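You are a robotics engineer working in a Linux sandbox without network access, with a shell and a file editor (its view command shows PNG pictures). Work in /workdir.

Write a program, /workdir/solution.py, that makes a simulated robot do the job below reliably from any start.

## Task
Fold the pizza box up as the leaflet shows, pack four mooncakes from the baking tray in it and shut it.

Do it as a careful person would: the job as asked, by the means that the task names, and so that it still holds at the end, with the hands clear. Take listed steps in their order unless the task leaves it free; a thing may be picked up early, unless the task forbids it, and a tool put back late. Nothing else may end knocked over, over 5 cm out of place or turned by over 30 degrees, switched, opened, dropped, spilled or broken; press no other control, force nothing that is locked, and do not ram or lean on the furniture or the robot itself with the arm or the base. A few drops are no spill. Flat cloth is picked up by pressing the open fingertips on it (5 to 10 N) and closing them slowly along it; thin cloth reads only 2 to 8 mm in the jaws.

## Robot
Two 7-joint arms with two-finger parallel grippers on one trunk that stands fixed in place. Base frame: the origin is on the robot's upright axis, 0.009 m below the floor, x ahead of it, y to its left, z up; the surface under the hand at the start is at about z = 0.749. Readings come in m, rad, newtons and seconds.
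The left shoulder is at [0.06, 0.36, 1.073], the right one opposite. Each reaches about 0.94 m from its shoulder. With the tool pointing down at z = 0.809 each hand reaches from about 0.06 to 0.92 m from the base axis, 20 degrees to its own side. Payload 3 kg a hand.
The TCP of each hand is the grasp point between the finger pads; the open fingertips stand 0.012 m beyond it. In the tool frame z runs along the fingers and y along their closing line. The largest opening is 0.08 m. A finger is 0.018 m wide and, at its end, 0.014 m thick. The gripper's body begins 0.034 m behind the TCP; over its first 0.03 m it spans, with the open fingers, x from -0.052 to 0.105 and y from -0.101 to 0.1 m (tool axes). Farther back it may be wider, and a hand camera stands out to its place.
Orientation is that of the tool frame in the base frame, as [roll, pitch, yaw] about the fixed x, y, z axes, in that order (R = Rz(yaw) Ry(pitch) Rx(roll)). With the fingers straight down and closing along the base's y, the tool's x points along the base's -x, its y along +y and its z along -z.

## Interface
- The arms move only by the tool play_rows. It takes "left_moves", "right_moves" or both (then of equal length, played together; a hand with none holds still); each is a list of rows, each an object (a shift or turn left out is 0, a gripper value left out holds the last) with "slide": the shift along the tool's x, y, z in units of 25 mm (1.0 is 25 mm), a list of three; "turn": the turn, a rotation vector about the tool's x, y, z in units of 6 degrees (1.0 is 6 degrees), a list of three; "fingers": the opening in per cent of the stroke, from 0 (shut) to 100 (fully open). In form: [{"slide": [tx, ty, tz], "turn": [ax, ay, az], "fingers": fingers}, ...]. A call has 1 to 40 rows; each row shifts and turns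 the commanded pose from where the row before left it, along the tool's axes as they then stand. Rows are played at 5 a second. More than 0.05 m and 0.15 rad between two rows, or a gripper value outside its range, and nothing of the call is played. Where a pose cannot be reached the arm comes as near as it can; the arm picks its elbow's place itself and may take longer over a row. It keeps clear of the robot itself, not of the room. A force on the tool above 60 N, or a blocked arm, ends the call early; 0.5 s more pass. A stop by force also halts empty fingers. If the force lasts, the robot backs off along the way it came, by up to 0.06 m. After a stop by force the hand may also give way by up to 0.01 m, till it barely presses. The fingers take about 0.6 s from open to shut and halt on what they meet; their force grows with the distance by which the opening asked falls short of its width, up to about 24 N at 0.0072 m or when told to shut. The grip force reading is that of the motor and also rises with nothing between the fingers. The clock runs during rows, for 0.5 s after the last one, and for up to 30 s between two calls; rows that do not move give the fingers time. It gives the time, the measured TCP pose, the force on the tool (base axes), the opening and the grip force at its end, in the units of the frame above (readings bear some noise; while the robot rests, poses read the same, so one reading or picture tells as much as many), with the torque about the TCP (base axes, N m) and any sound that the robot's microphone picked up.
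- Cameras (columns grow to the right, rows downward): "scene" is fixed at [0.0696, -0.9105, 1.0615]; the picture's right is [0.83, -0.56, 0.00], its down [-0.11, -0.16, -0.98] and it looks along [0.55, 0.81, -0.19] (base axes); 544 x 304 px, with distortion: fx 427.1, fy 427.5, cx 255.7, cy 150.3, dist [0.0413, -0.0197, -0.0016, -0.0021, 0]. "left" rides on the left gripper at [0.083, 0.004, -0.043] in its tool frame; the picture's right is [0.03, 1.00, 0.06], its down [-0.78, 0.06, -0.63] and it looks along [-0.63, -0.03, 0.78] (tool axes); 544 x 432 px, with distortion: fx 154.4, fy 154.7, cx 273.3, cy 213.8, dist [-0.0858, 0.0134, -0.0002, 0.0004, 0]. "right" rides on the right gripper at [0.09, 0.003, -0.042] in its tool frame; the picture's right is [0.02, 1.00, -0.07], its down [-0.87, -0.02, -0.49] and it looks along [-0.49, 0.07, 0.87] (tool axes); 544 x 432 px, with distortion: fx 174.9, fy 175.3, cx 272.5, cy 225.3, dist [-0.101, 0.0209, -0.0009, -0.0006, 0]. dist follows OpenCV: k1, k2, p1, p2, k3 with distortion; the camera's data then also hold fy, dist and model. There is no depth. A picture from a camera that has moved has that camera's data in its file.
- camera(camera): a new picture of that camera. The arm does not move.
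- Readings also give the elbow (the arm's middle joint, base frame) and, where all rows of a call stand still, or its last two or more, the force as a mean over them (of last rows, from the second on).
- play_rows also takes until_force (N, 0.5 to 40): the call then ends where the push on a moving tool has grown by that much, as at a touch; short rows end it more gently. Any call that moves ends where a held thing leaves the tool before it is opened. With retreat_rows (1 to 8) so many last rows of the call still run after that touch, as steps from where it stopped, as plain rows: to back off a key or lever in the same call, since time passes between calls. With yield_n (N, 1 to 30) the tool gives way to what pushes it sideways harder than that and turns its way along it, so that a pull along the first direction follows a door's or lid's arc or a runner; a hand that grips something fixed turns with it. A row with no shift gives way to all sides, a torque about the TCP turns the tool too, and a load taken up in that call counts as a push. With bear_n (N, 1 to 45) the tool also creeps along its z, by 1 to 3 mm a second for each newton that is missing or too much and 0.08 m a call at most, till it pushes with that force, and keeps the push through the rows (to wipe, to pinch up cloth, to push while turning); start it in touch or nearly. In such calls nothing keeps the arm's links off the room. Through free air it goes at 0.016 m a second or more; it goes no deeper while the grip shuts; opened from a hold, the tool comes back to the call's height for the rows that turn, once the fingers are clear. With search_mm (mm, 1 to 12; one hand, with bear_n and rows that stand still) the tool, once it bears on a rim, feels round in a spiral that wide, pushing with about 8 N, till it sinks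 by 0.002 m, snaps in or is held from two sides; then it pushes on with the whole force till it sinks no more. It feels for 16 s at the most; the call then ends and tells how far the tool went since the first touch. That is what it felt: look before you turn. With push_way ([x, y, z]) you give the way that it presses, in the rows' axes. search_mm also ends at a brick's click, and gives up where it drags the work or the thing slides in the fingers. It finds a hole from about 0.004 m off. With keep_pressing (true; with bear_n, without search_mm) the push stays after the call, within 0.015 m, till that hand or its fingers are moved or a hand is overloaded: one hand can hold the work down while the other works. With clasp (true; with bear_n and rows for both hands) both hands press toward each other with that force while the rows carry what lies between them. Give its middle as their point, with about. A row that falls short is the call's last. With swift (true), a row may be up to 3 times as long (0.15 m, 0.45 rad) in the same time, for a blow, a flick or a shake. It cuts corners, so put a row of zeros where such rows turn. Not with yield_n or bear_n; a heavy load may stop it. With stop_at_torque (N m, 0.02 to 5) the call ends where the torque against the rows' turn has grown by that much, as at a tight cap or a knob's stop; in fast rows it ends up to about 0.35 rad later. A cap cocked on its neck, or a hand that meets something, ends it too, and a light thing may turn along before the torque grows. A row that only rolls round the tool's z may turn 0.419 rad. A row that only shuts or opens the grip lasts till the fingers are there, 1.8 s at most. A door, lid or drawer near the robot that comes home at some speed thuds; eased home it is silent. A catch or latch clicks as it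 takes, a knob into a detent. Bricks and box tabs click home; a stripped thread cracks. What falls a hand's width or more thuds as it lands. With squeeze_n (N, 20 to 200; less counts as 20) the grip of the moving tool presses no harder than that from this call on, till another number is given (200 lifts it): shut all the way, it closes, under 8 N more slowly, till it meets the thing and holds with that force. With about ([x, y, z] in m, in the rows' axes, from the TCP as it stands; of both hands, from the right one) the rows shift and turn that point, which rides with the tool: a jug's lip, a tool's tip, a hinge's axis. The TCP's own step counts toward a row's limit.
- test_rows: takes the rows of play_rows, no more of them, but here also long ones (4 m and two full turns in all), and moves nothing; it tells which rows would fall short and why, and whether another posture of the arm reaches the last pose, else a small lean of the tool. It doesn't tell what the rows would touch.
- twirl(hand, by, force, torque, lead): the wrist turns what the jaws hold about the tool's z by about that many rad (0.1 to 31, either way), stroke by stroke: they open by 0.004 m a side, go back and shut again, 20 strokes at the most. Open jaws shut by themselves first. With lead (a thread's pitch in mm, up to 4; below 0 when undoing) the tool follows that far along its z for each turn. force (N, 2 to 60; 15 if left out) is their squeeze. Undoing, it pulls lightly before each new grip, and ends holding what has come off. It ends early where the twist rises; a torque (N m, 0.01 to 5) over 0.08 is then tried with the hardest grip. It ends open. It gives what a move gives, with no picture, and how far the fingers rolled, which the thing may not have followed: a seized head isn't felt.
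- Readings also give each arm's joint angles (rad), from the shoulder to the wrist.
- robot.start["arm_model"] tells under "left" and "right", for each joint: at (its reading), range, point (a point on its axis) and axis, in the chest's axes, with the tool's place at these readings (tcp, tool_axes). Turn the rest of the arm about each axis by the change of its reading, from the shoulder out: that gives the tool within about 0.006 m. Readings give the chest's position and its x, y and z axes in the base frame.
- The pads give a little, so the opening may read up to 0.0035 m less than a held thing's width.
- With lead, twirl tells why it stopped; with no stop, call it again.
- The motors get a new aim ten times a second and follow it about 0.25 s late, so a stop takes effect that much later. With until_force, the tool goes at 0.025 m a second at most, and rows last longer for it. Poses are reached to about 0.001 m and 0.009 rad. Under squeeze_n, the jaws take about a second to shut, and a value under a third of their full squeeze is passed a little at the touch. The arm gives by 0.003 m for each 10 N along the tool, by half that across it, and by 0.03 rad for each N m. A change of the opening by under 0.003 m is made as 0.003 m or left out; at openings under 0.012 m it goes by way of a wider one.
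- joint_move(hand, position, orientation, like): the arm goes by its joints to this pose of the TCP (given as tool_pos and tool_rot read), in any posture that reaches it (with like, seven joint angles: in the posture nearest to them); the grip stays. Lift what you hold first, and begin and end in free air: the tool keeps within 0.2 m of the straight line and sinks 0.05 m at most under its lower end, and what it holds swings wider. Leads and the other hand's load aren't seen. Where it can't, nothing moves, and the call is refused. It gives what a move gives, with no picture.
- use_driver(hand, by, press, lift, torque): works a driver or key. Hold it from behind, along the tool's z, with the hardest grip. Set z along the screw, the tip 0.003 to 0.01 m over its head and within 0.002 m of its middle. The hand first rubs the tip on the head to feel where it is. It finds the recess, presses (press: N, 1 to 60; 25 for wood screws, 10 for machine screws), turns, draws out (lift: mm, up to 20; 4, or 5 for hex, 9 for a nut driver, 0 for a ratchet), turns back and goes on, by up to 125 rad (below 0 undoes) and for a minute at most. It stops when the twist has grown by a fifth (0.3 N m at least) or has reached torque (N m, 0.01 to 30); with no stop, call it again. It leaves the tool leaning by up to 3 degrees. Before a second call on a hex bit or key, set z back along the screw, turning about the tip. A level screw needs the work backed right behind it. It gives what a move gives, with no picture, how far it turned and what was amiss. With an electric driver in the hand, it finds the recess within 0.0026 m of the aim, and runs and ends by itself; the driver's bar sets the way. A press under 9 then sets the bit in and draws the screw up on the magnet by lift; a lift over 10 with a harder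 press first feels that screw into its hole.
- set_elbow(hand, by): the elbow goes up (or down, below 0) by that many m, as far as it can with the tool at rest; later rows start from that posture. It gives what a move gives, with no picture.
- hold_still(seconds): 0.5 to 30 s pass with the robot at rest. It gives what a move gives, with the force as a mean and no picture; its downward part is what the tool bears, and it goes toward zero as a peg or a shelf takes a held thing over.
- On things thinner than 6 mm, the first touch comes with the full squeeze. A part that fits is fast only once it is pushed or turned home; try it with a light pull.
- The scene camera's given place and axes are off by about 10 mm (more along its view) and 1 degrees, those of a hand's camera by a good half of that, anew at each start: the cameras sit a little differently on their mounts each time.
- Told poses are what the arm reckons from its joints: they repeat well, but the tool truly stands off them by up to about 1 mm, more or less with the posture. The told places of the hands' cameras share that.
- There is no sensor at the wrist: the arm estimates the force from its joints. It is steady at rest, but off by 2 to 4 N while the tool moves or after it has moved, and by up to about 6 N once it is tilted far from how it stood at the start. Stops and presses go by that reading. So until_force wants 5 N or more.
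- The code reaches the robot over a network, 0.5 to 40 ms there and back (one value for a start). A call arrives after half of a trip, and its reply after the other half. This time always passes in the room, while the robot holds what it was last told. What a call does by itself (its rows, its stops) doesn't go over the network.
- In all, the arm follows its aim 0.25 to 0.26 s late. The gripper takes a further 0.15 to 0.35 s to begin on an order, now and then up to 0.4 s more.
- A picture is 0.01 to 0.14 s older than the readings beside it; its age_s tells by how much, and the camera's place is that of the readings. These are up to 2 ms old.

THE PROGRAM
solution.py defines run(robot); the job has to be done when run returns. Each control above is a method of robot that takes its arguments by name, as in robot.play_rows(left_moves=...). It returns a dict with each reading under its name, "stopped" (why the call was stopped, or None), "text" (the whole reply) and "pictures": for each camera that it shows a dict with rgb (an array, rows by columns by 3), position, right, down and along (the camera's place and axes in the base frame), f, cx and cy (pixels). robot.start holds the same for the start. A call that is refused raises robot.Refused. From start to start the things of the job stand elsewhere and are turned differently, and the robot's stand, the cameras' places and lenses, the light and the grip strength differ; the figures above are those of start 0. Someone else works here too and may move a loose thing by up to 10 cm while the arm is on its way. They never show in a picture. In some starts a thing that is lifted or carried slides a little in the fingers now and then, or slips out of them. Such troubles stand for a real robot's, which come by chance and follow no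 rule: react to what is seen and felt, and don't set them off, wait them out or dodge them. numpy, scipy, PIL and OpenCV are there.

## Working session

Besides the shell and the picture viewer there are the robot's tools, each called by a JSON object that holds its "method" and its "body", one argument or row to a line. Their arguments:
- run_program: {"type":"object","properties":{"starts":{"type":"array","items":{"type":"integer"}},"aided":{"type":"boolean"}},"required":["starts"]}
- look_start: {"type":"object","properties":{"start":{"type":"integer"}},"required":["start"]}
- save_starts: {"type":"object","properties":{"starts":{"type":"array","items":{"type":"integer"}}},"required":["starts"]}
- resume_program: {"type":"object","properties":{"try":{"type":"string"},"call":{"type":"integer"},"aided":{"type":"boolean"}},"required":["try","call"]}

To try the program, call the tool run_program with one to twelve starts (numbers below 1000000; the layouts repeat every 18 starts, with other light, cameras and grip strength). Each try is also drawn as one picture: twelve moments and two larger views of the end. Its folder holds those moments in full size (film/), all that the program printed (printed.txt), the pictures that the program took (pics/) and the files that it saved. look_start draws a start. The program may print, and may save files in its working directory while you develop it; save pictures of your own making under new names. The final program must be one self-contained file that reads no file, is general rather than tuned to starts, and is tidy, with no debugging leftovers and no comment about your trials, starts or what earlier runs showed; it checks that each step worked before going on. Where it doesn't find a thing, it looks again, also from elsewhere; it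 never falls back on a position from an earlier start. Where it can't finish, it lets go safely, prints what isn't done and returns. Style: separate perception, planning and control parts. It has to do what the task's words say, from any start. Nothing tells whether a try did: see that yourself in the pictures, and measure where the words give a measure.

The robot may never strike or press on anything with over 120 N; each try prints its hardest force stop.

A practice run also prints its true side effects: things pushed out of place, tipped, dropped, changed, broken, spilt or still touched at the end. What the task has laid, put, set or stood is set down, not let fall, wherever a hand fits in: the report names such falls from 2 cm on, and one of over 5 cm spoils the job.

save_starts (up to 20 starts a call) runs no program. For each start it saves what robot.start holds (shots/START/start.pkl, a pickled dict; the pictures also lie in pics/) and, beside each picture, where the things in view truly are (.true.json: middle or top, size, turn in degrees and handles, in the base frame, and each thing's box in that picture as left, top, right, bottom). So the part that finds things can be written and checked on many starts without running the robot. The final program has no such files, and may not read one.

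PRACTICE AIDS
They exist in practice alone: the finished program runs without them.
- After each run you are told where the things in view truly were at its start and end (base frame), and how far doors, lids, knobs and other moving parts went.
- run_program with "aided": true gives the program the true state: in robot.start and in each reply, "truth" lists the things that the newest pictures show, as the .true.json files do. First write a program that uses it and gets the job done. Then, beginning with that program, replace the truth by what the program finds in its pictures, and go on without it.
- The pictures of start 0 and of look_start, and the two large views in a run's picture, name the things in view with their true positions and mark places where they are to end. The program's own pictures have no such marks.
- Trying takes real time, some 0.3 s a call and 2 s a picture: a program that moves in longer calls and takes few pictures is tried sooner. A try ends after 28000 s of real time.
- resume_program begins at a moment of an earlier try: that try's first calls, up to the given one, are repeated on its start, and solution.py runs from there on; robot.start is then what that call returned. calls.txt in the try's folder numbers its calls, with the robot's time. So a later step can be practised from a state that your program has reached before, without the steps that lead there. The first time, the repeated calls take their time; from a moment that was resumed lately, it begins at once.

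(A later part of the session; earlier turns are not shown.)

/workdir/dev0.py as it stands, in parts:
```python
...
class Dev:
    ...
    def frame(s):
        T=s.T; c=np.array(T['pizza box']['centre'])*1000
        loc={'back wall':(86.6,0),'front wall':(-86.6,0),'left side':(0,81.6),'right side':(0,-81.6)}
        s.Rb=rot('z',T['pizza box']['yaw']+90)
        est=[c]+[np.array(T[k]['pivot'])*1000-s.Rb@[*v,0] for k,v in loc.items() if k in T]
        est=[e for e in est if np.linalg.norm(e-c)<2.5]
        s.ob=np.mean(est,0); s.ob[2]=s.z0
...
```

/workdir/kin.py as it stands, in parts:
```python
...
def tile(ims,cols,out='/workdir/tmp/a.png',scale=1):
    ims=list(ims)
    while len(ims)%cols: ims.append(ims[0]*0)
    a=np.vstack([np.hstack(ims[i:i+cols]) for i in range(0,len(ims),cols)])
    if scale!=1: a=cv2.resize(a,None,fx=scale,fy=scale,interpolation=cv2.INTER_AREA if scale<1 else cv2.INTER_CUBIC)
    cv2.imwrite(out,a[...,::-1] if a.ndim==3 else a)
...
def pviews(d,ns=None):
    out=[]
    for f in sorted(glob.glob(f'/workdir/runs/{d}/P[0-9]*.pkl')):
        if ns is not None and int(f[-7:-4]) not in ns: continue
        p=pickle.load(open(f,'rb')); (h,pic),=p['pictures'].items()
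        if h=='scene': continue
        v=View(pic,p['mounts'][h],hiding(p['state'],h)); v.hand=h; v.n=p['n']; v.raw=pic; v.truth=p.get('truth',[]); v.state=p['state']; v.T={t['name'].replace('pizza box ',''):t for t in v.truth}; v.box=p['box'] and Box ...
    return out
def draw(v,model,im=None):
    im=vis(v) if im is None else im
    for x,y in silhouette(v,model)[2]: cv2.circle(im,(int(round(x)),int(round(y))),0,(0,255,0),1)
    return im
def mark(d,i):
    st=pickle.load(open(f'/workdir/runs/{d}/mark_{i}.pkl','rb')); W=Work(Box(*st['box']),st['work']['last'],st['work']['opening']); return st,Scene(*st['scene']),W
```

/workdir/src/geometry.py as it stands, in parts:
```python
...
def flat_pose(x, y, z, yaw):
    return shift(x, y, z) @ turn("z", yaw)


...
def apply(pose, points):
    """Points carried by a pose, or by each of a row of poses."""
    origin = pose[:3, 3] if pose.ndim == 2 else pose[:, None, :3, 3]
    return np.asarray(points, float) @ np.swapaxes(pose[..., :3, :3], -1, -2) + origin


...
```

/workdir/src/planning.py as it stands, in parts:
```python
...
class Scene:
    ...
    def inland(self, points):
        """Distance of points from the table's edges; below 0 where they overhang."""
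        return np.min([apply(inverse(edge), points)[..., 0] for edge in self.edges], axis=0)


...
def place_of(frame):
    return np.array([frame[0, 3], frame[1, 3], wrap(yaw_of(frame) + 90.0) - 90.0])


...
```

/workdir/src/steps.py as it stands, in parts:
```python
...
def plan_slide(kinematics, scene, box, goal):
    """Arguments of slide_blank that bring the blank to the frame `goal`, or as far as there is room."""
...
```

```bash
cd /workdir && cat src/geometry.py src/model.py src/perception.py
```

```text
import contextlib
import itertools
import re

import cv2
import numpy as np
from scipy import ndimage, optimize
from scipy.spatial.transform import Rotation

# ---------------------------------------------------------------------------
# Geometry.  Lengths are in mm, angles in degrees, poses are 4 x 4 matrices.
# ---------------------------------------------------------------------------

LEFT, RIGHT = "left", "right"
HANDS = (LEFT, RIGHT)


class Failed(Exception):
    """A step could not be done."""


class Stopped(Failed):
    """The robot ended a move early."""


def cos(a):
    return np.cos(np.radians(a))


def sin(a):
    return np.sin(np.radians(a))


def wrap(a):
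    return (a + 180.0) % 360.0 - 180.0


def shift(x=0.0, y=0.0, z=0.0):
    pose = np.eye(4)
    pose[:3, 3] = x, y, z
    return pose


def turn(axis, angle):
    pose = np.eye(4)
    i, j = {"x": (1, 2), "y": (2, 0), "z": (0, 1)}[axis]
    pose[i, i] = pose[j, j] = cos(angle)
    pose[j, i] = sin(angle)
    pose[i, j] = -pose[j, i]
    return pose


def flat_pose(x, y, z, yaw):
    return shift(x, y, z) @ turn("z", yaw)


def yaw_of(pose):
    return np.degrees(np.arctan2(pose[..., 1, 0], pose[..., 0, 0]))


def inverse(pose):
    return np.linalg.inv(pose)


def apply(pose, points):
    """Points carried by a pose, or by each of a row of poses."""
    origin = pose[:3, 3] if pose.ndim == 2 else pose[:, None, :3, 3]
    return np.asarray(points, float) @ np.swapaxes(pose[..., :3, :3], -1, -2) + origin


def rotation_between(a, b):
    """Rotation vector (degrees, in the axes of a) that leads from a to b."""
    return np.degrees(Rotation.from_matrix(a[:3, :3].T @ b[:3, :3]).as_rotvec())


def blend(a, b, share):
    pose = np.eye(4)
    pose[:3, :3] = a[:3, :3] @ Rotation.from_rotvec(np.radians(rotation_between(a, b)) * share).as_matrix()
    pose[:3, 3] = a[:3, 3] + share * (b[:3, 3] - a[:3, 3])
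    return pose


TIP = (0.0, 0.0, 12.0)


def tool(point, camera, lean=0.0, towards=0.0, tip=TIP):
    """Pose of a downward tool whose point `tip` lies at `point`.

    `camera` is the bearing on which the hand's camera stands out; the wrist
    leans by `lean` on the bearing `towards`.
    """
    return (shift(*point) @ turn("z", towards) @ turn("y", lean) @ turn("z", camera - towards)
            @ turn("x", 180) @ shift(*(-np.asarray(tip, float))))
# ---------------------------------------------------------------------------
# The box.  Its frame lies on the table under the middle of its floor, with
# x toward the lid and y away from the robot.
# ---------------------------------------------------------------------------

CARD = 3.0
SKIN = CARD / 2
HALF_LENGTH, HALF_WIDTH, WALL = 86.6, 81.6, 48.0
EAR_ROOT, WALL_TOP = 83.2, 6.9
LID_ROOT = HALF_LENGTH + WALL
LID_LENGTH, LID_HALF_WIDTH = 163.9, 77.0
LID_END = LID_ROOT + LID_LENGTH
FAR, NEAR = 1, -1
SIDE_NAME = {FAR: "far", NEAR: "near"}


def strip(x0, half0, x1, half1):
    return [(x0, half0), (x1, half1), (x1, -half1), (x0, -half0)]


def cut_panels():
    """name: (parent, a point of the crease, bearing across the crease, outline on the flat blank)."""
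    inner = -LID_ROOT - WALL_TOP
    panels = {
        "floor": (None, (0, 0), 0, strip(-HALF_LENGTH, HALF_WIDTH, HALF_LENGTH, HALF_WIDTH)),
        "front": ("floor", (-HALF_LENGTH, 0), 180, strip(-HALF_LENGTH, 82, -LID_ROOT, 82)),
        "top": ("front", (-LID_ROOT, 0), 180, strip(-LID_ROOT, 79, inner, 79)),
        "inner": ("top", (inner, 0), 180, strip(inner, 78, -188, 76)),
        "back": ("floor", (HALF_LENGTH, 0), 0, strip(HALF_LENGTH, 82, LID_ROOT, 82)),
        "lid": ("back", (LID_ROOT, 0), 0, strip(LID_ROOT, LID_HALF_WIDTH, LID_END, LID_HALF_WIDTH)),
        "flap": ("lid", (LID_END, 0), 0, strip(LID_END, 72, 339, 61)),
    }
    for side, name in SIDE_NAME.items():
        for part, parent, point, bearing, outline in (
                ("side", "floor", (0, HALF_WIDTH), 90,
                 [(-EAR_ROOT, HALF_WIDTH), (-EAR_ROOT, 129.6), (EAR_ROOT, 129.6), (EAR_ROOT, HALF_WIDTH)]),
                ("front ear", name + " side", (-EAR_ROOT, 0), 180,
                 [(-EAR_ROOT, 84.5), (-143.5, 84.5), (-143.5, 118), (-125, 128), (-EAR_ROOT, 128)]),
                ("back ear", name + " side", (EAR_ROOT, 0), 0,
                 [(EAR_ROOT, 84.5), (138.8, 84.5), (138.8, 118), (120, 128), (EAR_ROOT, 128)]),
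                ("tab", "inner", (-188, 0), 180, [(-188, 29), (-190.5, 29), (-190.5, 61), (-188, 61)]),
                ("wing", "lid", (0, LID_HALF_WIDTH), 90,
                 [(140, LID_HALF_WIDTH), (151.5, 97), (184, 117.4), (277.7, 117.4), (292.7, LID_HALF_WIDTH)])):
            panels[name + " " + part] = (parent, (point[0], side * point[1]), side * bearing,
                                         [(x, side * y) for x, y in outline])
    return panels


PANELS = cut_panels()
CREASES = {name: (flat_pose(*point, SKIN, bearing), inverse(flat_pose(*point, SKIN, bearing)))
           for name, (_, point, bearing, _) in PANELS.items()}
# Two opposite notches in the blank's outline, each as a point on and the outward normal of its two edges.
NOTCHES = ((((-143.5, -90.0), (-1.0, 0.0)), ((-150.0, -78.0), (0.0, -1.0))),
           (((139.2, 100.0), (1.0, 0.0)), ((151.5, 97.0), (-0.532, 0.847))))


def outline_of(name, z):
    return np.array([(x, y, z) for x, y in PANELS[name][3]], float)


def mark_edges():
    """Points along all panels' edges: the panel's number, the point, the edge's direction."""
    marks = []
    for number, name in enumerate(PANELS):
        corners = outline_of(name, 0.0)
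        for a, b in zip(corners, np.roll(corners, -1, axis=0)):
            length = np.linalg.norm(b - a)
            marks += [(number, a + (b - a) * along / length, (b - a) / length)
                      for along in np.linspace(3.0, length - 3.0, int(length / 5.0))]
    return [np.array(column) for column in zip(*marks)]


class Box:
    """The box's frame and the angles {panel: angle} of its creases."""

    warmth = 0.25
    marks = mark_edges()
    through = np.array([0.0, 0.0, CARD])

    def __init__(self, frame, angles=()):
        self.frame = frame
        self.angles = {**dict.fromkeys(PANELS, 0.0), **dict(angles)}

    def changed(self, change):
        """The box after a change of some angles and of x, y, z, yaw, pitch or roll in its own axes."""
        x, y, z, yaw, pitch, roll = (change.get(key, 0.0) for key in ("x", "y", "z", "yaw", "pitch", "roll"))
        return Box(self.frame @ flat_pose(x, y, z, yaw) @ turn("y", pitch) @ turn("x", roll),
                   {name: angle + change.get(name, 0.0) for name, angle in self.angles.items()})

    def poses(self):
        """Where each panel of the flat blank is carried to, in the base frame."""
        poses = {}
        for name, (parent, _, _, _) in PANELS.items():
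            there, back = CREASES[name]
            poses[name] = poses.get(parent, self.frame) @ there @ turn("y", -self.angles[name]) @ back
        return poses

    def carry(self, panels, points):
        """Base-frame places of points of the flat blank that lie on the numbered panels."""
        poses = np.array(list(self.poses().values()))[panels]
        return np.einsum("nij,nj->ni", poses[:, :3, :3], points) + poses[:, :3, 3]

    def slabs(self):
        return [apply(pose, np.r_[outline_of(name, 0.0), outline_of(name, CARD)]) for name, pose in self.poses().items()]


# ---------------------------------------------------------------------------
# The other things on the table
# ---------------------------------------------------------------------------

LEAFLET_HALF, LEAFLET_LEAN, LEAFLET_HEIGHT = 210.0, 30.0, 265.0
# For each row of drawings: how far up the sheet it runs, its warmth, and the drawings' middles and half widths.
LEAFLET_ROWS = ((57.0, 0.2, ((150, 43), (24, 54), (-126, 36))),
                (135.0, 0.1, ((165, 32), (48, 38), (-52, 29), (-153, 27))),
                (226.0, 0.1, ((150, 39), (46, 35), (-50, 36), (-157, 40))))
TRAY_HALF, TRAY_FLOOR, TRAY_RIM = (84.0, 92.0), 4.0, 12.0
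CAKE_RADIUS, CAKE_TOP = 24.0, 26.0


class Cakes:
    """Equal upright cylinders, by the middles of their feet."""

    warmth = 0.6
    RIM = np.array([(cos(angle), sin(angle), 0.0) for angle in np.arange(0.0, 360.0, 7.2)])
    through = np.array([0.0, 0.0, 1.0])

    def __init__(self, feet, radius=CAKE_RADIUS, height=CAKE_TOP - TRAY_FLOOR):
        self.feet, self.radius, self.height = np.array(feet, float), radius, height
        rims = np.tile(self.RIM, (len(feet), 1))
        self.marks = np.repeat(np.arange(len(feet)), len(self.RIM)), rims, 0.02 * np.cross(self.through, rims)

    def changed(self, change):
        """The cakes after a change of radius, height and (axis, number of a cake)."""
        moves = [[change.get((axis, number), 0.0) for axis in "xyz"] for number in range(len(self.feet))]
        return Cakes(self.feet + moves, self.radius + change.get("radius", 0.0), self.height + change.get("height", 0.0))

    def carry(self, numbers, points):
        return self.feet[numbers] + points * (self.radius, self.radius, self.height)

    def slabs(self):
        return [self.carry(number, np.r_[self.RIM, self.RIM + self.through]) for number in range(len(self.feet))]
# ---------------------------------------------------------------------------
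# Perception
# ---------------------------------------------------------------------------

PICTURE = (680, 520)


def nudge(pose, change):
    """`pose` shifted and turned in its own axes by six small numbers."""
    step = shift(*change[:3])
    step[:3, :3] = Rotation.from_rotvec(np.radians(change[3:])).as_matrix()
    return pose @ step


def sample(image, pixels):
    pixels = np.asarray(pixels, np.float32)
    return cv2.remap(image, pixels[..., 0], pixels[..., 1], cv2.INTER_LINEAR, borderMode=cv2.BORDER_REPLICATE)


def white_of(colours):
    """Colour of the commonest bright and nearly grey surface."""
    tint = np.log(colours[:, 0] / colours[:, 2])
    counts, bins = np.histogram(tint, np.arange(-0.4, 0.42, 0.02), weights=colours.min(axis=1) ** 3)
    peak = bins[ndimage.gaussian_filter1d(counts, 1.0).argmax()] + 0.01
    return np.median(colours[np.abs(tint - peak) < 0.04], axis=0)


def camera_pose(picture):
    pose = shift(*np.multiply(picture["position"], 1000.0))
    pose[:3, :3] = np.transpose([picture["right"], picture["down"], picture["along"]])
    return pose


class View:
    """A picture of a hand's camera, freed of distortion and colour cast.

    `mount` corrects the camera's told pose; `hiding` lists the robot's convex parts.
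    """

    def __init__(self, picture, mount, hiding):
        self.mount = mount
        self.told = camera_pose(picture)
        self.focal = picture["f"]
        self.centre = np.array(PICTURE) / 2.0
        lens = np.array([[self.focal, 0, picture["cx"] - 0.5],
                         [0, picture.get("fy", self.focal), picture["cy"] - 0.5], [0, 0, 1]])
        ideal = np.array([[self.focal, 0, self.centre[0]], [0, self.focal, self.centre[1]], [0, 0, 1]])
        column, row = cv2.initUndistortRectifyMap(lens, np.array(picture.get("dist", np.zeros(5)), float), None,
                                                  ideal, PICTURE, cv2.CV_32FC1)
        height, width, _ = picture["rgb"].shape
        rgb = cv2.remap(picture["rgb"].astype(np.float32), column, row, cv2.INTER_CUBIC).clip(1.0)
        inside = ndimage.binary_erosion((column > 1) & (column < width - 2) & (row > 1) & (row < height - 2))
        self.clear = (inside & (self.cover(hiding) == 0)).astype(np.float32)
        self.rgb = rgb / white_of(cv2.blur(rgb, (5, 5))[self.clear > 0][::7])
        smooth = cv2.GaussianBlur(self.rgb, (0, 0), 1.0) + 0.03
        self.grey = self.rgb.mean(axis=2)
        self.warmth = np.log(smooth[..., 0] / smooth[..., 2])

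    @property
    def pose(self):
        return nudge(self.told, self.mount)

    def project(self, points):
        local = apply(inverse(self.pose), points)
        depth = np.maximum(local[..., 2:], 0.02 * np.linalg.norm(local, axis=-1, keepdims=True))
        return local[..., :2] / depth * self.focal + self.centre

    def cover(self, shapes, zoom=1):
        """Mask of the pixels that convex shapes cover."""
        mask = np.zeros((PICTURE[1] * zoom, PICTURE[0] * zoom), np.uint8)
        pose = self.pose
        for shape in shapes:
            if ((shape - pose[:3, 3]) @ pose[:3, 2]).max() > 0:
                corners = np.round(self.project(shape) * zoom * 8).astype(np.int32)
                cv2.fillConvexPoly(mask, cv2.convexHull(corners), 1, shift=3)
        return mask

    def read(self, image, points):
        """Values of `image` at a grid of base-frame points; NaN where they are not in view."""
        pixels = self.project(points)
        return np.where(sample(self.clear, pixels) > 0.99, sample(image, pixels), np.nan)


CELL = 4.0
PLAN = np.dstack(np.meshgrid(np.arange(150.0, 1100.0, CELL), np.arange(-1000.0, 700.0, CELL), 0.0, indexing="ij"))


def from_above(views, z, measure):
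    """Mean over the views of a measure of their pixels, on the level plan at height z."""
    layers = np.array([view.read(measure(view), PLAN + (0.0, 0.0, z)) for view in views])
    return (np.nansum(layers, axis=0) / (np.isfinite(layers).sum(axis=0) + 0.1)).astype(np.float32)


def warmer_than(level):
    return lambda view: np.clip((view.warmth - level) / 0.1, -1.0, 1.0)


def darker_than_around(view):
    return np.clip((0.8 - view.grey / ndimage.maximum_filter(cv2.blur(view.grey, (3, 3)), 15).clip(0.1, 1.1)) / 0.15, -1.0, 1.0)


def stencil(shapes, width=0.0):
    """Mask of polygons about the middle of a square of plan cells, grown by `width`."""
    half = int(max(np.abs(shape).max() for shape in shapes) * 1.42 / CELL) + 12
    mask = np.zeros((2 * half + 1, 2 * half + 1), np.uint8)
    for shape in shapes:
        cv2.fillPoly(mask, [np.round((np.array(shape)[:, ::-1] / CELL + half) * 16).astype(np.int32)], 1, shift=4)
    return (ndimage.distance_transform_edt(mask == 0) * CELL <= width).astype(np.float32)


def contrast(inside, whole):
    """Pattern that scores 1 where `inside` is 1 and the rest of `whole` is -1."""
    return (inside / inside.sum() - (whole - inside) / (whole - inside).sum()) / 2


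def best_match(pairs, yaws, z):
    """Frame in which the patterns of (plan, pattern) pairs match best, and their mean score."""
    best = (None, -np.inf)
    for yaw in yaws:
        score = 0.0
        for plan, pattern in pairs:
            spin = cv2.getRotationMatrix2D((len(pattern) // 2,) * 2, float(yaw), 1.0)
            score += cv2.filter2D(plan, -1, cv2.warpAffine(pattern, spin, pattern.shape),
                                  borderType=cv2.BORDER_CONSTANT) / len(pairs)
        if score.max() > best[1]:
            x, y, _ = PLAN[np.unravel_index(score.argmax(), score.shape)]
            best = flat_pose(x, y, z, yaw), score.max()
    return best


def search_blank(views, table):
    shapes = [outline for *_, outline in PANELS.values()]
    brown = from_above(views, table + CARD, warmer_than(Box.warmth))
    return best_match([(brown, contrast(stencil(shapes), stencil(shapes, 32.0)))], range(-180, 180, 3), table)


def search_leaflet(views, table):
    """Frame at the middle of the leaflet's foot, with x to its back, by the rows of its drawings."""
    pairs = []
    for up, warmth, drawings in LEAFLET_ROWS:
        back = up * sin(LEAFLET_LEAN)
        whole = stencil([[(back, -LEAFLET_HALF), (back, LEAFLET_HALF)]], CELL)
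        across = (np.arange(len(whole)) - len(whole) // 2) * CELL
        drawn = np.any([np.abs(across - middle) < half for middle, half in drawings], axis=0)
        pairs.append((from_above(views, table + up * cos(LEAFLET_LEAN), warmer_than(warmth)),
                      contrast(whole * drawn, whole)))
    return best_match(pairs, range(-60, 61, 2), table)


def search_table_edge(views, table, inward, within):
    """Frame on an edge of the table, by the step in brightness; its x points about to the bearing `inward`."""
    layers = [view.read(np.log(cv2.blur(view.grey, (2, 2)) + 0.05), PLAN + (0.0, 0.0, table)) for view in views]
    slopes = np.tanh(np.tensordot((cos(inward), sin(inward)), np.gradient(layers, axis=(1, 2)), 1) / 0.06)
    rise = np.nansum(slopes, axis=0) / (np.isfinite(slopes).sum(axis=0) + 0.7) * within
    line = stencil([[(0.0, -400.0), (0.0, 400.0)]])
    return best_match([(rise.astype(np.float32), line / line.sum())], inward + np.arange(-25.0, 25.1, 0.5), table)


def search_cakes(views, table, count=4, warmth=0.75):
    """Rough middles of the likeliest cakes, with their scores."""
    golden = from_above(views, table + CAKE_TOP - 5.0, warmer_than(warmth))
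    disc = [[(0.0, 0.0)]]
    score = cv2.filter2D(golden, -1, contrast(stencil(disc, 22.0), stencil(disc, 34.0)))
    found = []
    for _ in range(count):
        middle = PLAN[np.unravel_index(score.argmax(), score.shape)]
        found.append((middle[:2], score.max()))
        score[np.linalg.norm(PLAN - middle, axis=2) < 40.0] = -1.0
    return found


def search_tray(views, table, cakes):
    """Frame of the baking tray, by its dark rim round the cakes."""
    dark = from_above(views, table + 7.0, darker_than_around)
    dark[np.linalg.norm(PLAN[..., :2] - np.median(cakes, axis=0), axis=2) > 190.0] = 0.0
    core = [strip(14.0 - TRAY_HALF[0], TRAY_HALF[1] - 14.0, TRAY_HALF[0] - 14.0, TRAY_HALF[1] - 14.0)]
    rim, surround = (stencil(core, width) - stencil(core, 4.0) for width in (16.0, 40.0))
    return best_match([(dark, contrast(rim, surround))], range(0, 180, 3), table)


def silhouette(view, box):
    """Marks of the box that lie on its outline in a view: panels, points, pixels and outward normals."""
    parts, marks, ways = box.marks
    covered = view.cover(box.slabs(), zoom=2).astype(np.float32)
    under, over, ahead = (view.project(box.carry(parts, marks + offset))
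                          for offset in (0.0, box.through, ways))
    across = (ahead - under)[:, ::-1] * (1.0, -1.0)
    across /= np.linalg.norm(across, axis=1, keepdims=True) + 1e-9
    found = []
    for normals in (across, -across):
        upper = (((over - under) * normals).sum(axis=1) > 0)[:, None]
        pixels = np.where(upper, over, under)
        probes = pixels[:, None] + np.array([-3.0, -1.5, 1.2, 2.5, 4.0])[:, None] * normals[:, None]
        keep = (np.all((sample(covered, 2 * probes) > 0.5) == (True, True, False, False, False), axis=1)
                & np.all(sample(view.clear, probes) > 0.99, axis=1))
        found.append((parts[keep], (marks + upper * box.through)[keep], pixels[keep], normals[keep]))
    return [np.concatenate(column) for column in zip(*found)]


def trace_edge(view, pixels, normals, reach, warmth):
    """How far along each normal the brown ends; NaN where it does not within `reach` pixels."""
    steps = np.arange(-reach - 4.0, reach + 4.1, 0.5)
    probes = pixels[:, None] + steps[:, None] * normals[:, None]
    brown = np.clip((sample(view.warmth, probes) - warmth) / 0.3 + 0.5, 0.0, 1.0)
    drop = ndimage.correlate1d(brown, np.r_[np.ones(7), 0.0, -np.ones(7)] / 7.0, mode="nearest")
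    drop *= (ndimage.minimum_filter1d(sample(view.clear, probes), 13) > 0.99) & (np.abs(steps) <= reach)
    rough = (drop * (1.0 - 0.3 * np.abs(steps) / reach)).argmax(axis=1)
    slope = np.abs(ndimage.gaussian_filter1d(sample(view.grey, probes), 1.4, order=1, mode="nearest"))
    peak = (slope * (np.abs(steps - steps[rough, None]) <= 2.0)).argmax(axis=1)
    weight = slope ** 3 * (np.abs(steps - steps[peak, None]) <= 1.5) + 1e-12
    return np.where(drop[np.arange(len(rough)), rough] > 0.45, weight @ steps / weight.sum(axis=1), np.nan)


def fit_outline(views, box, spread, mounts=(), reaches=(14.0, 8.0, 4.0, 3.0)):
    """Fits the box's outline to the views.

    `spread` tells what may change (see Box.changed) and by about how much; the camera corrections
    in `mounts` are adjusted too.  Gives the box, the uncertainty left and the share of outline found.
    """
    scale = np.r_[list(spread.values()), np.tile((5.0, 5.0, 5.0, 0.7, 0.7, 0.7), len(mounts))]
    values = np.concatenate([np.zeros(len(spread)), *mounts]) / scale

    def settle(values):
        for mount, correction in zip(mounts, (values * scale)[len(spread):].reshape(-1, 6)):
            mount[:] = correction
        return box.changed(dict(zip(spread, values * scale)))

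    def misses(values):
        trial = settle(values)
        return np.concatenate([[0.0]] + [((view.project(trial.carry(panels, points)) - seen) * normals).sum(axis=1)
                                         for view, panels, points, seen, normals in matches])

    for reach in reaches:
        matches, expected = [], 1
        for view in views:
            panels, points, pixels, normals = silhouette(view, settle(values))
            if len(panels):
                offsets = trace_edge(view, pixels, normals, reach, box.warmth)
                ok = np.isfinite(offsets)
                matches.append((view, panels[ok], points[ok], pixels[ok] + offsets[ok, None] * normals[ok], normals[ok]))
                expected += len(panels)
        for tolerance in (reach / 2.0, reach / 3.0, reach / 4.0):
            miss = misses(values)
            slopes = np.transpose([(misses(values + step) - miss) / 0.01 for step in 0.01 * np.eye(len(values))])
            weighted = slopes.T * 0.25 / (1.0 + (miss / tolerance) ** 2)
            information = weighted @ slopes + np.eye(len(values))
            values = values - np.linalg.solve(information, weighted @ miss + values)
    doubt = dict(zip(spread, np.sqrt(np.diag(np.linalg.inv(information))) * scale))
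    return settle(values), doubt, np.sum(np.abs(misses(values)) < 1.5) / expected


def search_box(views, box, spread):
    """The box, changed within about `spread`, whose shape covers the brown of the views best."""
    browns = [warmer_than(box.warmth)(view) * view.clear for view in views]
    middle, width = np.zeros(len(spread)), np.array(list(spread.values()))
    chance = np.random.default_rng(0)
    for _ in range(9):
        trials = middle + width * chance.normal(size=(160, len(spread)))
        shapes = [box.changed(dict(zip(spread, trial))).slabs() for trial in trials]
        scores = [sum(np.sum(brown * view.cover(slabs)) for view, brown in zip(views, browns)) for slabs in shapes]
        best = trials[np.argsort(scores)[-20:]]
        middle, width = best.mean(axis=0), 0.8 * best.std(axis=0) + 0.2 * width
    return box.changed(dict(zip(spread, middle)))
```

```bash
cd /workdir && cat kin.py lg ed.py tmp/plan.py; ls runs | tail -12; ./lg 063_start4 0 3
```

```text
import pickle
exec(open('/workdir/src/geometry.py').read())
import os
if os.path.exists('/workdir/src/model.py'): exec(open('/workdir/src/model.py').read())
exec(open('/workdir/src/planning.py').read())
np.set_printoptions(precision=2,suppress=True,linewidth=200)
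_s=pickle.load(open('/workdir/shots/0/start.pkl','rb'))
K={h:Kinematics(_s,h) for h in HANDS}
for _k in K.values(): _k.limits[3,1]=2.95
def gap(ql,qr):
    a,ra=K[LEFT].balls(ql); b,rb=K[RIGHT].balls(qr)
    d=np.linalg.norm(a[:,None]-b,axis=2)-ra[:,None]-rb
    return round(d.min()),tuple(int(i) for i in np.unravel_index(d.argmin(),d.shape))
def follow(k,q,pose): return k.solve(pose,None,q)[0]
exec(open('/workdir/src/steps.py').read())
exec(open('/workdir/src/perception.py').read())
def rpose(r,h):
    p=shift(*np.multiply(r[h+'_tool_pos'],1000.)); p[:3,:3]=Rotation.from_euler('xyz',r[h+'_tool_rot']).as_matrix(); return p
import glob
def hiding(st,h):
    hide=[s for k in HANDS for s in gripper_shapes(rpose(st,k),1000*st[k+'_gripper_width'])]
    o=LEFT if h==RIGHT else RIGHT
    return hide+[m+1.15*r*BALL for m,r in zip(*K[o].balls(np.array(st[o+'_joint angles'])))]
def views(d,mounts=None):
    out=[]; mounts=mounts or {h:np.zeros(6) for h in HANDS}
    for f in sorted(glob.glob(f'/workdir/runs/{d}/P[0-9]*.pkl')):
        p=pickle.load(open(f,'rb')); (h,pic),=p['pictures'].items()
        if h=='scene': continue
        v=View(pic,mounts[h],hiding(p['state'],h)); v.hand=h; v.n=p['n']; v.raw=pic; v.truth=p.get('truth',[]); v.state=p['state']; v.T={t['name'].replace('pizza box ',''):t for t in v.truth}; out.append(v)
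    return out
def tile(ims,cols,out='/workdir/tmp/a.png',scale=1):
    ims=list(ims)
    while len(ims)%cols: ims.append(ims[0]*0)
    a=np.vstack([np.hstack(ims[i:i+cols]) for i in range(0,len(ims),cols)])
    if scale!=1: a=cv2.resize(a,None,fx=scale,fy=scale,interpolation=cv2.INTER_AREA if scale<1 else cv2.INTER_CUBIC)
    cv2.imwrite(out,a[...,::-1] if a.ndim==3 else a)
def vis(v): return np.ascontiguousarray(np.clip(v.rgb*190*(0.5+0.5*v.clear[...,None]),0,255).astype('uint8'))
def surveyed(d,z):
    M={h:np.zeros(6) for h in HANDS}; V=views(d,M)
    box,_,sh=fit_outline(V,Box(search_blank(V,z)[0]),dict(x=20,y=20,yaw=5),list(M.values()))
    T={}
    for v in V: T.update(v.T)
    return V,box,T
import warnings; warnings.simplefilter("ignore")
def layout(s):
    L=pickle.load(open(f'/workdir/tmp/layout{s}.pkl','rb')); return L,Scene([L['edge']],L['leaflet'],L['tray'])
class Loud(Rehearsal):
    def _settle(s,w):
        s.worst={k:min(np.min(v),getattr(s,'worst',{}).get(k,np.inf)) for k,v in s.room.items()}; Rehearsal._settle(s,w)
    def cost(s,*a): s.worst={}; return Rehearsal.cost(s,*a)
    def _stand(s,hand,pose,swivel=None):
        Rehearsal._stand(s,hand,pose,swivel)
        if not hasattr(s,'log'): s.log=[]
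        q=s.joints[hand][0]; k=K[hand]; m=np.degrees(np.minimum(q-k.limits[:,0],k.limits[:,1]-q)); c,r=s.balls[hand]; cl=s.scene.clearance(c[0])-r
        s.log.append((round(m.min()),hand[0]+str(m.argmin()+1)+'+-'[int(q[m.argmin()]<k.limits[m.argmin()].mean())],tuple(pose[:3,3].round().astype(int).tolist()),'sw%d'%k.swivel(k.forward(q)[1]),round(cl.min()),int(cl.argmin())))
def pviews(d,ns=None):
    out=[]
    for f in sorted(glob.glob(f'/workdir/runs/{d}/P[0-9]*.pkl')):
        if ns is not None and int(f[-7:-4]) not in ns: continue
        p=pickle.load(open(f,'rb')); (h,pic),=p['pictures'].items()
        if h=='scene': continue
        v=View(pic,p['mounts'][h],hiding(p['state'],h)); v.hand=h; v.n=p['n']; v.raw=pic; v.truth=p.get('truth',[]); v.state=p['state']; v.T={t['name'].replace('pizza box ',''):t for t in v.truth}; v.box=p['box'] and Box(*p['box']); out.append(v)
    return out
def draw(v,model,im=None):
    im=vis(v) if im is None else im
    for x,y in silhouette(v,model)[2]: cv2.circle(im,(int(round(x)),int(round(y))),0,(0,255,0),1)
    return im
def mark(d,i):
    st=pickle.load(open(f'/workdir/runs/{d}/mark_{i}.pkl','rb')); W=Work(Box(*st['box']),st['work']['last'],st['work']['opening']); return st,Scene(*st['scene']),W
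#!/bin/bash
# lg run from to
sed -n "/== $2 /,/== ${3:-999} /p" /workdir/runs/$(ls /workdir/runs | grep "^$1" | head -1)/log.txt | sed 's/ t0 / /; s/ y-\?0 / /; s/[A-Z]*~-\?[0-9]* \?//g; s/[LR]BE8[5-9] \?//g' | cut -c1-${4:-190}
def rep(f,a,b,n=1):
    p=f'/workdir/src/{f}.py'; s=open(p).read(); assert s.count(a)>=1 and (n==0 or s.count(a)==n),(f,a[:60],s.count(a)); open(p,'w').write(s.replace(a,b))
def cut(f,a,z,b):
    "replace from a up to (not including) z; z None = end"
    p=f'/workdir/src/{f}.py'; s=open(p).read(); assert s.count(a)==1,(f,a[:60],s.count(a)); i=s.index(a); j=len(s) if z is None else s.index(z,i+1); open(p,'w').write(s[:i]+b+s[j:])
def add(f,b):
    open(f'/workdir/src/{f}.py','a').write(b)
from kin import *
import time,sys
G=[[(crease_sides,),(raise_sides,),(fold_front_ears,)],[(raise_front,),(lock_front,)],[(fold_back_ear,FAR),(fold_back_ear,NEAR)],[(crease_back,)],[(crease_near_wing,)],[(crease_flap,),(lay_lid_down,),(square_wing,FAR),(square_wing,NEAR)],[(raise_lid,),(visit_slots,),(shut_lid,)]]
def tight(R): return ' '.join('%s%.0f'%(k[:2],np.min(v)) for k,v in R.worst.items() if np.min(v)<.6*R.ROOM[k])
for s in map(int,sys.argv[1:]):
    L,sc=layout(s); W=Work(Box(L['blank'])); t=time.time(); print(s,*place_of(L['blank']).round().astype(int),end=' ')
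    for i,g in enumerate(G):
        F=choose_place(K,sc,W,g+(G[1] if i==0 else []),i>0)
        if not np.allclose(F,W.box.frame): print('|%d>'%i,*place_of(F).round().astype(int),end=' ')
        for _ in range(3*(i==0)):
            if np.allclose(F,W.box.frame): break
            side,b,route=plan_slide(K,sc,W.box,F); R=Loud(K,sc,W.box.frame[None],W.box); R.cost(slide_blank,side,b,[r[None] for r in route]); print('slide',side,*map(int,b),tight(R),end=' '); W.box=Box(route[-1])
        W.box=Box(F,W.box.angles); R=Loud(K,sc,F[None],W.box,W.last,W.opening)
        for st in g:
            R.cost(*st); st[0](W,*st[1:])
            if tight(R): print('[%s %s]'%(st[0].__name__,tight(R)),end=' ')
    print('%.0fs'%(time.time()-t))
060_start1
060_start14
060_start2
060_start4
060_start5
060_start6
061_start6
062_start14
063_start1
063_start14
063_start4
063_start5
== 0 find the things 0 
3 l 489,330,1030 e -1.1,0.1,-0.2 F -1,2,-0 w80 
5 r 536,-170,784 e 0.1,-0.4,-0.7 F -1,2,-1 w0 
7 r 536,-170,736 e 0.0,0.0,0.0 F -0,1,1 w0  stopped in row 19 (right hand): the force on the tool changed by as much as was asked; the commanded pose now lies on the row's line, as far along
8 r 536,-170,736 e 0.0,0.1,2.5 F -1,0,5 w0 
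9 r 535,-171,833 e -0.9,-1.0,-0.7 F -0,1,-1 w0 
10 r 502,-238,920 e -0.4,-0.5,-0.2 F 0,0,0 w80 
12 r 551,-270,981 e -1.1,0.1,-0.3 F 0,1,-2 w80 
14 r 521,-267,943 e -0.9,-0.6,0.2 F -1,1,-1 w80 
17 r 504,-277,999 e 0.3,-0.2,-0.3 F -0,-0,-1 w80 
20 r 615,-120,1026 e 0.2,-1.7,-1.0 F -1,1,1 w80 
23 r 489,-560,1030 e -0.8,0.3,-0.2 F 0,0,-0 w80 
26 l 536,184,983 e -0.5,-0.2,-0.5 F -1,4,0 w80 
29 l 564,55,1053 e 0.4,-0.4,0.0 F -2,2,0 w80 
32 l 481,-212,914 e 0.8,0.6,-0.4 F -1,3,1 w80 
35 l 513,-155,980 e 0.3,0.2,-0.1 F -0,2,1 w80 
38 l 487,-194,984 e -0.1,-0.4,0.2 F -2,2,-1 w80 
41 l 637,132,935 e -0.4,-0.1,0.5 F -0,0,0 w80 
== 1 lay the blank ready 43 [ 555.9 -193.7 -154.3]
44 l -162,-95,110 e -0.6,0.1,0.2 F -0,-1,-0 w0 #0,0,1 
46 r 157,115,110 e 0.2,-0.5,0.2 F 0,-1,1 w0 #0,0,1 
49 LOOK 0.91 #0,0,1 y0
50 l -162,-95,7 e -0.2,0.2,0.2 F 0,-2,0 w0 #0,0,1 
50 r 158,115,7 e 0.4,0.2,-0.5 F 0,-1,0 w0 #0,0,1 
51 l -162,-95,0 e 0.0,0.0,0.0 F -0,-2,2 w0 #0,0,1  stopped in row 4 (left hand): the force on the tool changed by as much as was asked; the commanded pose now lies on the row's line, as far 
52 l -162,-95,0 e 0.0,0.0,2.4 F 1,-4,6 w0 #0,0,1 
53 l -161,-96,7 e 0.8,-0.5,-0.4 F -0,-2,-1 w0 #0,0,1 
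54 r 158,115,0 e 0.0,0.0,0.0 F 0,-2,0 w0 #0,0,1  stopped in row 5 (right hand): the force on the tool changed by as much as was asked; the commanded pose now lies on the row's line, as far a
55 r 158,115,0 e 0.0,0.1,2.5 F 3,-2,9 w0 #0,0,1 
56 r 157,116,7 e 0.0,1.0,0.1 F -0,-1,-1 w0 #0,0,1 
57 l -161,-96,1 e 0.8,-0.3,-0.3 F -1,-1,1 w0 #0,0,1 
57 r 157,115,1 e -0.7,-0.0,-0.2 F 1,-2,-1 w0 #0,0,1 
58 l 71,-123,1 e 1.0,-0.3,-1.1 F 0,-2,-0 w0 #152,51,1 y30 
58 r 120,256,2 e -0.3,0.4,0.1 F -1,-2,-0 w0 #152,51,1 y30 
59 l -161,-96,14 e 0.4,-1.2,-1.2 F -0,-1,1 w0 #23,-43,1 y-18 
59 r 157,116,15 e 0.2,0.6,-0.2 F -1,-1,-1 w0 #23,-43,1 y-18 
60 l -161,-97,129 e 0.3,-1.8,-1.6 F -2,-1,-1 w0 #23,-43,1 y-18 
60 r 158,117,130 e 0.3,1.5,0.3 F -1,-1,0 w0 #23,-43,1 y-18 
== 2 crease the sides 60 [ 489.  -294.  -105.5]
61 l -150,-21,189 e -0.3,-1.5,-1.4 F -2,-2,0 w79 #23,-43,1 y-18 
63 r 170,72,169 e 0.2,1.9,-0.7 F -1,-1,0 w79 #23,-43,1 y-18 
67 l -150,-20,250 e 0.0,0.3,0.2 F -2,-1,0 w79 #23,-43,1 y-18 
69 l -150,-20,190 e -0.2,-0.4,-0.4 F -1,-2,1 w79 #23,-43,1 y-18 
70 r 170,71,230 e 0.2,1.0,-0.2 F -0,-0,-1 w79 #23,-43,1 y-18 
72 r 170,70,170 e -0.4,0.2,-0.1 F 0,-0,1 w79 #23,-43,1 y-18 
72 LOOK 0.95 #-0,1,1 y0
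73 r 11,100,21 e 1.2,0.0,-0.2 F -0,-2,0 w79 #-0,1,1 
74 l -10,-153,7 e -0.3,-0.3,0.2 F -1,-2,2 w0 #-0,1,1 
75 l -10,-153,-7 e -0.2,-0.3,-0.3 F -1,-1,2 w0 #-0,1,1 
FAILED nothing was felt where the table should be
```

```bash
cd /workdir && ls runs/063_start4 runs/063_start4/film | head -60; ./lg 063_start14 1 3; ./lg 063_start1\$ 1 3;./lg 063_start5 1 3
```

```text
runs/063_start4:
P001.pkl
P002.pkl
P011.pkl
P013.pkl
P016.pkl
P019.pkl
P022.pkl
P025.pkl
P028.pkl
P031.pkl
P034.pkl
P037.pkl
P040.pkl
P043.pkl
P048.pkl
P049.pkl
P065.pkl
P066.pkl
P068.pkl
P071.pkl
P076.pkl
P077.pkl
P078.pkl
calls.txt
film
film.png
log.txt
mark_1.pkl
mark_2.pkl
pics
printed.txt
solution.py

runs/063_start4/film:
00_0s.png
01_16s.png
02_23s.png
03_37s.png
04_49s.png
05_59s.png
06_70s.png
07_94s.png
08_107s.png
09_121s.png
10_132s.png
11_136s.png
== 1 lay the blank ready 45 [ 642.  -209.2 -121. ]
46 l -159,-89,111 e -0.3,-0.4,0.6 F -1,0,1 w0 #1,-0,1 
48 r 154,118,109 e -0.3,-0.5,-0.5 F 0,1,0 w0 #1,-0,1 
50 LOOK 0.97 #1,-0,1 y0
51 l -159,-88,7 e -0.2,0.1,-0.2 F 0,0,1 w0 #1,-0,1 
51 r 154,118,7 e -0.6,-0.2,-0.1 F -0,0,-0 w0 #1,-0,1 
52 l -160,-89,-0 e 0.0,0.0,0.0 F -0,-1,2 w0 #1,-0,1  stopped in row 5 (left hand): the force on the tool changed by as much as was asked; the commanded pose now lies on the row's line, as fa
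53 l -160,-89,-0 e 0.0,0.0,2.5 F -0,-3,7 w0 #1,-0,1 
54 l -158,-88,7 e 0.7,0.4,0.2 F 0,1,0 w0 #1,-0,1 
55 r 155,118,0 e 0.0,0.0,0.0 F 0,-0,2 w0 #1,-0,1  stopped in row 5 (right hand): the force on the tool changed by as much as was asked; the commanded pose now lies on the row's line, as far 
56 r 155,118,0 e -0.1,0.0,2.4 F 3,-1,7 w0 #1,-0,1 
57 r 155,118,6 e 0.1,-0.6,-0.6 F 1,1,-1 w0 #1,-0,1 
58 l -158,-88,2 e 0.9,0.4,0.4 F -1,2,0 w0 #1,-0,1 
58 r 155,118,1 e -0.1,-0.4,-0.3 F 1,1,0 w0 #1,-0,1 
59 l 6,-203,1 e 0.7,-0.1,-0.2 F -1,1,1 w0 #122,-57,1 y19 
59 r 226,101,1 e -0.5,-0.0,-0.9 F -0,1,1 w0 #122,-57,1 y19 
60 l -158,-88,14 e 0.8,0.1,-0.5 F 1,2,1 w0 #1,7,1 y-2 
60 r 155,118,15 e -0.1,-0.1,-0.2 F -0,2,-0 w0 #1,7,1 y-2 
61 l -158,-89,129 e 0.6,-0.8,-0.7 F -2,-0,0 w0 #1,7,1 y-2 
61 r 154,118,130 e -0.5,-0.1,-0.1 F 0,0,1 w0 #1,7,1 y-2 
== 2 crease the sides 61 [ 523.  -282.  -100.5]
62 l -150,-21,189 e 0.0,-0.6,-0.3 F -1,-1,1 w80 #1,7,1 y-2 
63 r 170,70,170 e 0.1,-0.4,0.3 F -0,1,-1 w80 #1,7,1 y-2 
66 LOOK 0.97 #1,-0,1 y-1
67 r 9,100,21 e -0.6,-0.2,-0.1 F 1,1,0 w80 #1,-0,1 y-1 
68 l -9,-153,7 e 1.2,-1.0,-0.1 F -1,-1,1 w0 #1,-0,1 y-1 
69 l -9,-153,-7 e 0.7,-0.4,0.2 F 0,0,2 w0 #1,-0,1 y-1 
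FAILED nothing was felt where the table should be
== 1 lay the blank ready 42 [492.  -49.8 -69.8]
43 l -162,-96,110 e -0.6,-0.5,-0.4 F -1,-0,-0 w0 #1,-0,0 
45 r 155,118,109 e -0.1,-0.9,-0.5 F -1,-0,-2 w0 #1,-0,0 
47 LOOK 0.94 #2,0,0 y-0
48 l -161,-95,7 e 0.2,-0.0,-0.2 F -1,1,0 w0 #2,0,0 
48 r 155,118,6 e 0.8,-0.3,-0.9 F -2,-1,1 w0 #2,0,0 
49 l -161,-95,-1 e 0.0,0.0,0.0 F -1,2,1 w0 #2,0,0  stopped in row 5 (left hand): the force on the tool changed by as much as was asked; the commanded pose now lies on the row's line, as far 
50 l -161,-95,-1 e 0.0,0.0,2.5 F -2,2,6 w0 #2,0,0 
51 l -161,-95,6 e 0.0,0.5,-0.5 F -1,1,-0 w0 #2,0,0 
52 r 156,118,-0 e 0.0,0.0,0.0 F -2,-1,1 w0 #2,0,0  stopped in row 5 (right hand): the force on the tool changed by as much as was asked; the commanded pose now lies on the row's line, as far
53 r 156,118,-0 e 0.0,0.0,2.4 F -2,-5,8 w0 #2,0,0 
54 r 155,119,7 e 0.2,0.3,0.5 F -1,0,-2 w0 #2,0,0 
55 l -161,-95,0 e 0.4,0.1,-0.3 F -1,0,-0 w0 #2,0,0 
55 r 155,119,2 e 0.2,0.2,0.3 F -0,-1,1 w0 #2,0,0 
56 l -132,-12,-0 e 0.3,0.7,-0.8 F -1,1,-0 w0 #52,-14,0 y-31 
56 r 250,6,1 e 0.7,-0.0,-0.4 F -1,-0,-0 w0 #52,-14,0 y-31 
57 l -161,-95,14 e -0.0,0.3,-0.3 F -1,1,0 w0 #-3,-2,0 
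57 r 154,119,14 e -0.3,0.1,-1.0 F -1,-2,-2 w0 #-3,-2,0 
58 l -162,-95,128 e -0.7,0.8,-1.2 F -1,0,-0 w0 #-3,-2,0 
58 r 155,119,129 e 0.2,0.5,-0.6 F -1,-1,-2 w0 #-3,-2,0 
== 2 crease the sides 58 [ 496. -106. -101.]
59 l -150,-20,188 e 0.2,0.5,-0.8 F -1,-0,-0 w80 #-3,-2,0 
61 r 170,70,170 e -0.2,-0.1,-0.1 F -1,-1,-0 w80 #-3,-2,0 
64 LOOK 1.00 #1,-1,0 y-0
65 r 10,100,20 e 0.2,-0.4,-0.7 F -2,-3,0 w80 #1,-1,0 
66 l -10,-152,6 e 0.4,0.4,0.3 F -1,0,0 w0 #1,-1,0 
67 l -10,-152,-1 e 0.0,0.0,0.0 F -1,-1,2 w0 #1,-1,0  stopped in row 5 (left hand): the force on the tool changed by as much as was asked; the commanded pose now lies on the row's line, as fa
68 l -10,-152,-1 e 0.0,0.0,2.5 F -2,-2,6 w0 #1,-1,0 
69 l -10,-152,6 e -0.2,0.2,-0.7 F 0,1,0 w0 #1,-1,0 
70 r 10,100,4 e -0.3,0.2,11.8 F 4,-5,29 w80 #1,0,0 
71 l -10,-141,0 e 0.3,-3.2,-0.1 F -2,-7,3 w0 #1,2,0 
72 l -10,-76,135 e -0.3,-2.7,0.8 F -3,-8,4 w0 #-0,23,54 t42 LS41 RS8 FW3 BW14
73 wait #-0,23,54 t42 LS41 RS8 FW3 BW14
74 l -10,-147,60 e -0.1,0.6,-0.6 F -1,0,0 w0 #0,4,15 t11 LS11 FW2 BW2
75 l -49,-116,25 e 0.6,0.3,-0.6 F -1,-1,1 w60 #0,4,15 t11 LS11 FW2 BW2
76 l -47,-81,70 e 0.4,0.1,0.0 F -1,-2,-0 w60 #-0,7,26 t19 LS19 FW2 BW5
== 1 lay the blank ready 42 [556.9   1.8 -88.8]
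43 l -158,-89,111 e 0.6,-0.5,0.5 F -0,2,0 w0 #1,0,1 
45 r 155,119,110 e 0.4,0.3,0.4 F -0,-0,0 w0 #1,0,1 
47 LOOK 0.97 #1,1,1 y-0
48 l -158,-88,6 e 0.7,-0.0,-0.6 F 0,2,3 w0 #1,1,1 
48 r 155,119,7 e 0.6,0.6,0.4 F -0,-0,1 w0 #1,1,1 
49 l -158,-89,-0 e 0.0,0.0,0.0 F 2,1,2 w0 #1,1,1  stopped in row 5 (left hand): the force on the tool changed by as much as was asked; the commanded pose now lies on the row's line, as far a
50 l -158,-89,-0 e 0.0,0.2,2.3 F 1,-3,11 w0 #1,1,1 
51 l -159,-87,6 e -0.2,1.0,-0.3 F 2,1,0 w0 #1,1,1 
52 r 156,119,0 e 0.0,0.0,0.0 F -0,1,1 w0 #1,1,1  stopped in row 5 (right hand): the force on the tool changed by as much as was asked; the commanded pose now lies on the row's line, as far a
53 r 156,119,0 e 0.0,0.0,2.4 F 1,-2,8 w0 #1,1,1 
54 r 154,118,6 e -0.6,-0.1,-0.6 F 1,1,-0 w0 #1,1,1 
55 l -159,-88,1 e 0.1,0.9,-0.4 F 2,1,2 w0 #1,1,1 
55 r 153,118,0 e -1.2,-0.4,-1.0 F 1,0,0 w0 #1,1,1 
56 l -79,4,1 e 0.4,0.5,-0.2 F -1,0,1 w0 #94,51,1 y-14 
56 r 275,127,1 e -0.8,0.1,-0.8 F -0,0,0 w0 #94,51,1 y-14 
57 l -159,-88,14 e -0.4,0.7,-0.4 F -1,3,-1 w0 #-3,0,1 
57 r 154,119,14 e -0.5,0.2,-1.0 F 0,1,-1 w0 #-3,0,1 
58 l -159,-89,129 e -0.2,-0.1,-0.4 F 0,1,-2 w0 #-3,0,1 
58 r 153,118,129 e -1.3,-0.4,-1.0 F -1,-1,1 w0 #-3,0,1 
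== 2 crease the sides 58 [ 609.  -94. -103.]
59 l -150,-19,190 e 0.3,0.9,-0.0 F -0,0,0 w80 #-3,0,1 
61 r 169,70,170 e -1.4,-0.1,-0.2 F -0,1,0 w80 #-3,0,1 
64 LOOK 0.97 #0,-0,1 y-0
65 r 11,100,21 e 0.6,0.4,0.2 F 0,-1,-0 w80 #0,-0,1 
66 l -10,-153,7 e 0.2,-0.4,0.2 F -2,2,0 w0 #0,-0,1 
67 l -10,-152,-0 e 0.0,0.0,0.0 F -1,1,0 w0 #0,-0,1  stopped in row 4 (left hand): the force on the tool changed by as much as was asked; the commanded pose now lies on the row's line, as far
68 l -10,-152,-0 e 0.1,0.0,2.5 F -3,-1,6 w0 #0,-0,1 
69 l -10,-153,7 e 0.4,-0.6,0.2 F 0,0,-1 w0 #0,-0,1 
70 r 8,102,3 e -1.6,1.9,11.4 F 1,-4,23 w80 #-2,2,1 
71 l -10,-139,1 e 0.1,-1.8,-0.0 F 1,-3,1 w0 #-1,4,1 
72 l -10,-76,136 e 0.3,-2.3,1.3 F -1,-3,2 w0 #-2,25,56 t42 LS42 RS6 BW14
73 wait #-2,25,56 t42 LS42 RS6 BW14
74 l -10,-147,61 e -0.1,-0.2,0.8 F 0,2,1 w0 #-1,6,15 t10 LS10 FW2 BW2
75 l -51,-116,26 e -0.7,-0.3,0.5 F 2,0,2 w60 #-1,6,15 t10 LS10 FW2 BW2
76 l -48,-82,71 e 0.1,-0.5,0.9 F 0,1,-0 w60 #-1,9,26 t18 LS18 FW2 BW5
```

```bash
cd /workdir && cat > tmp/q.py <<'E'
from kin import *
st,sc,W=mark('063_start4',1)
print([place_of(e) for e in sc.edges])
V=pviews('063_start4',[48,49,65,66])
tile([draw(v,v.box) for v in V],2)
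F=flat_pose(489,-294,W.box.frame[2,3],-105.5)
side,b,route=plan_slide(K,sc,W.box,F)
print(side,b)
for f in [W.box.frame]+route:
    print(place_of(f), sc.inland(apply(f,[(-161,-96,0),(157,115,0),(0,0,0),(340,-61,0),(-188,-76,0)])))
E
./q tmp/q.py
```

```text
[array([ 354. , -272. ,   -3.5]), array([ 698. , -876. ,   86.5])]
1 [-50.0, -50.0]
[ 555.93 -193.69 -154.33] [ 290.57  115.74  196.78 -129.84  323.89]
[ 558.24 -194.72 -146.81] [ 270.89  141.96  199.14 -109.95  304.49]
[ 558.55 -197.75 -139.88] [249.95 165.32 199.63 -88.58 283.29]
[ 556.85 -202.78 -133.53] [228.29 185.33 198.25 -67.14 260.97]
[ 553.16 -209.81 -127.77] [206.3  201.63 194.99 -46.86 238.04]
[ 547.47 -218.84 -122.59] [184.25 214.02 189.86 -28.75 214.85]
[ 539.77 -229.87 -118.  ] [162.27 222.39 182.85 -13.65 191.66]
[ 530.08 -242.91 -114.  ] [140.43 226.72 173.98  -2.21 168.61]
[ 518.39 -257.94 -110.58] [118.74 227.04 163.22   5.06 145.78]
[ 504.69 -274.97 -107.75] [ 97.17 223.42 150.59   7.8  123.2 ]
[ 489.  -294.  -105.5] [ 75.66 215.94 136.09   5.73 100.84]
```

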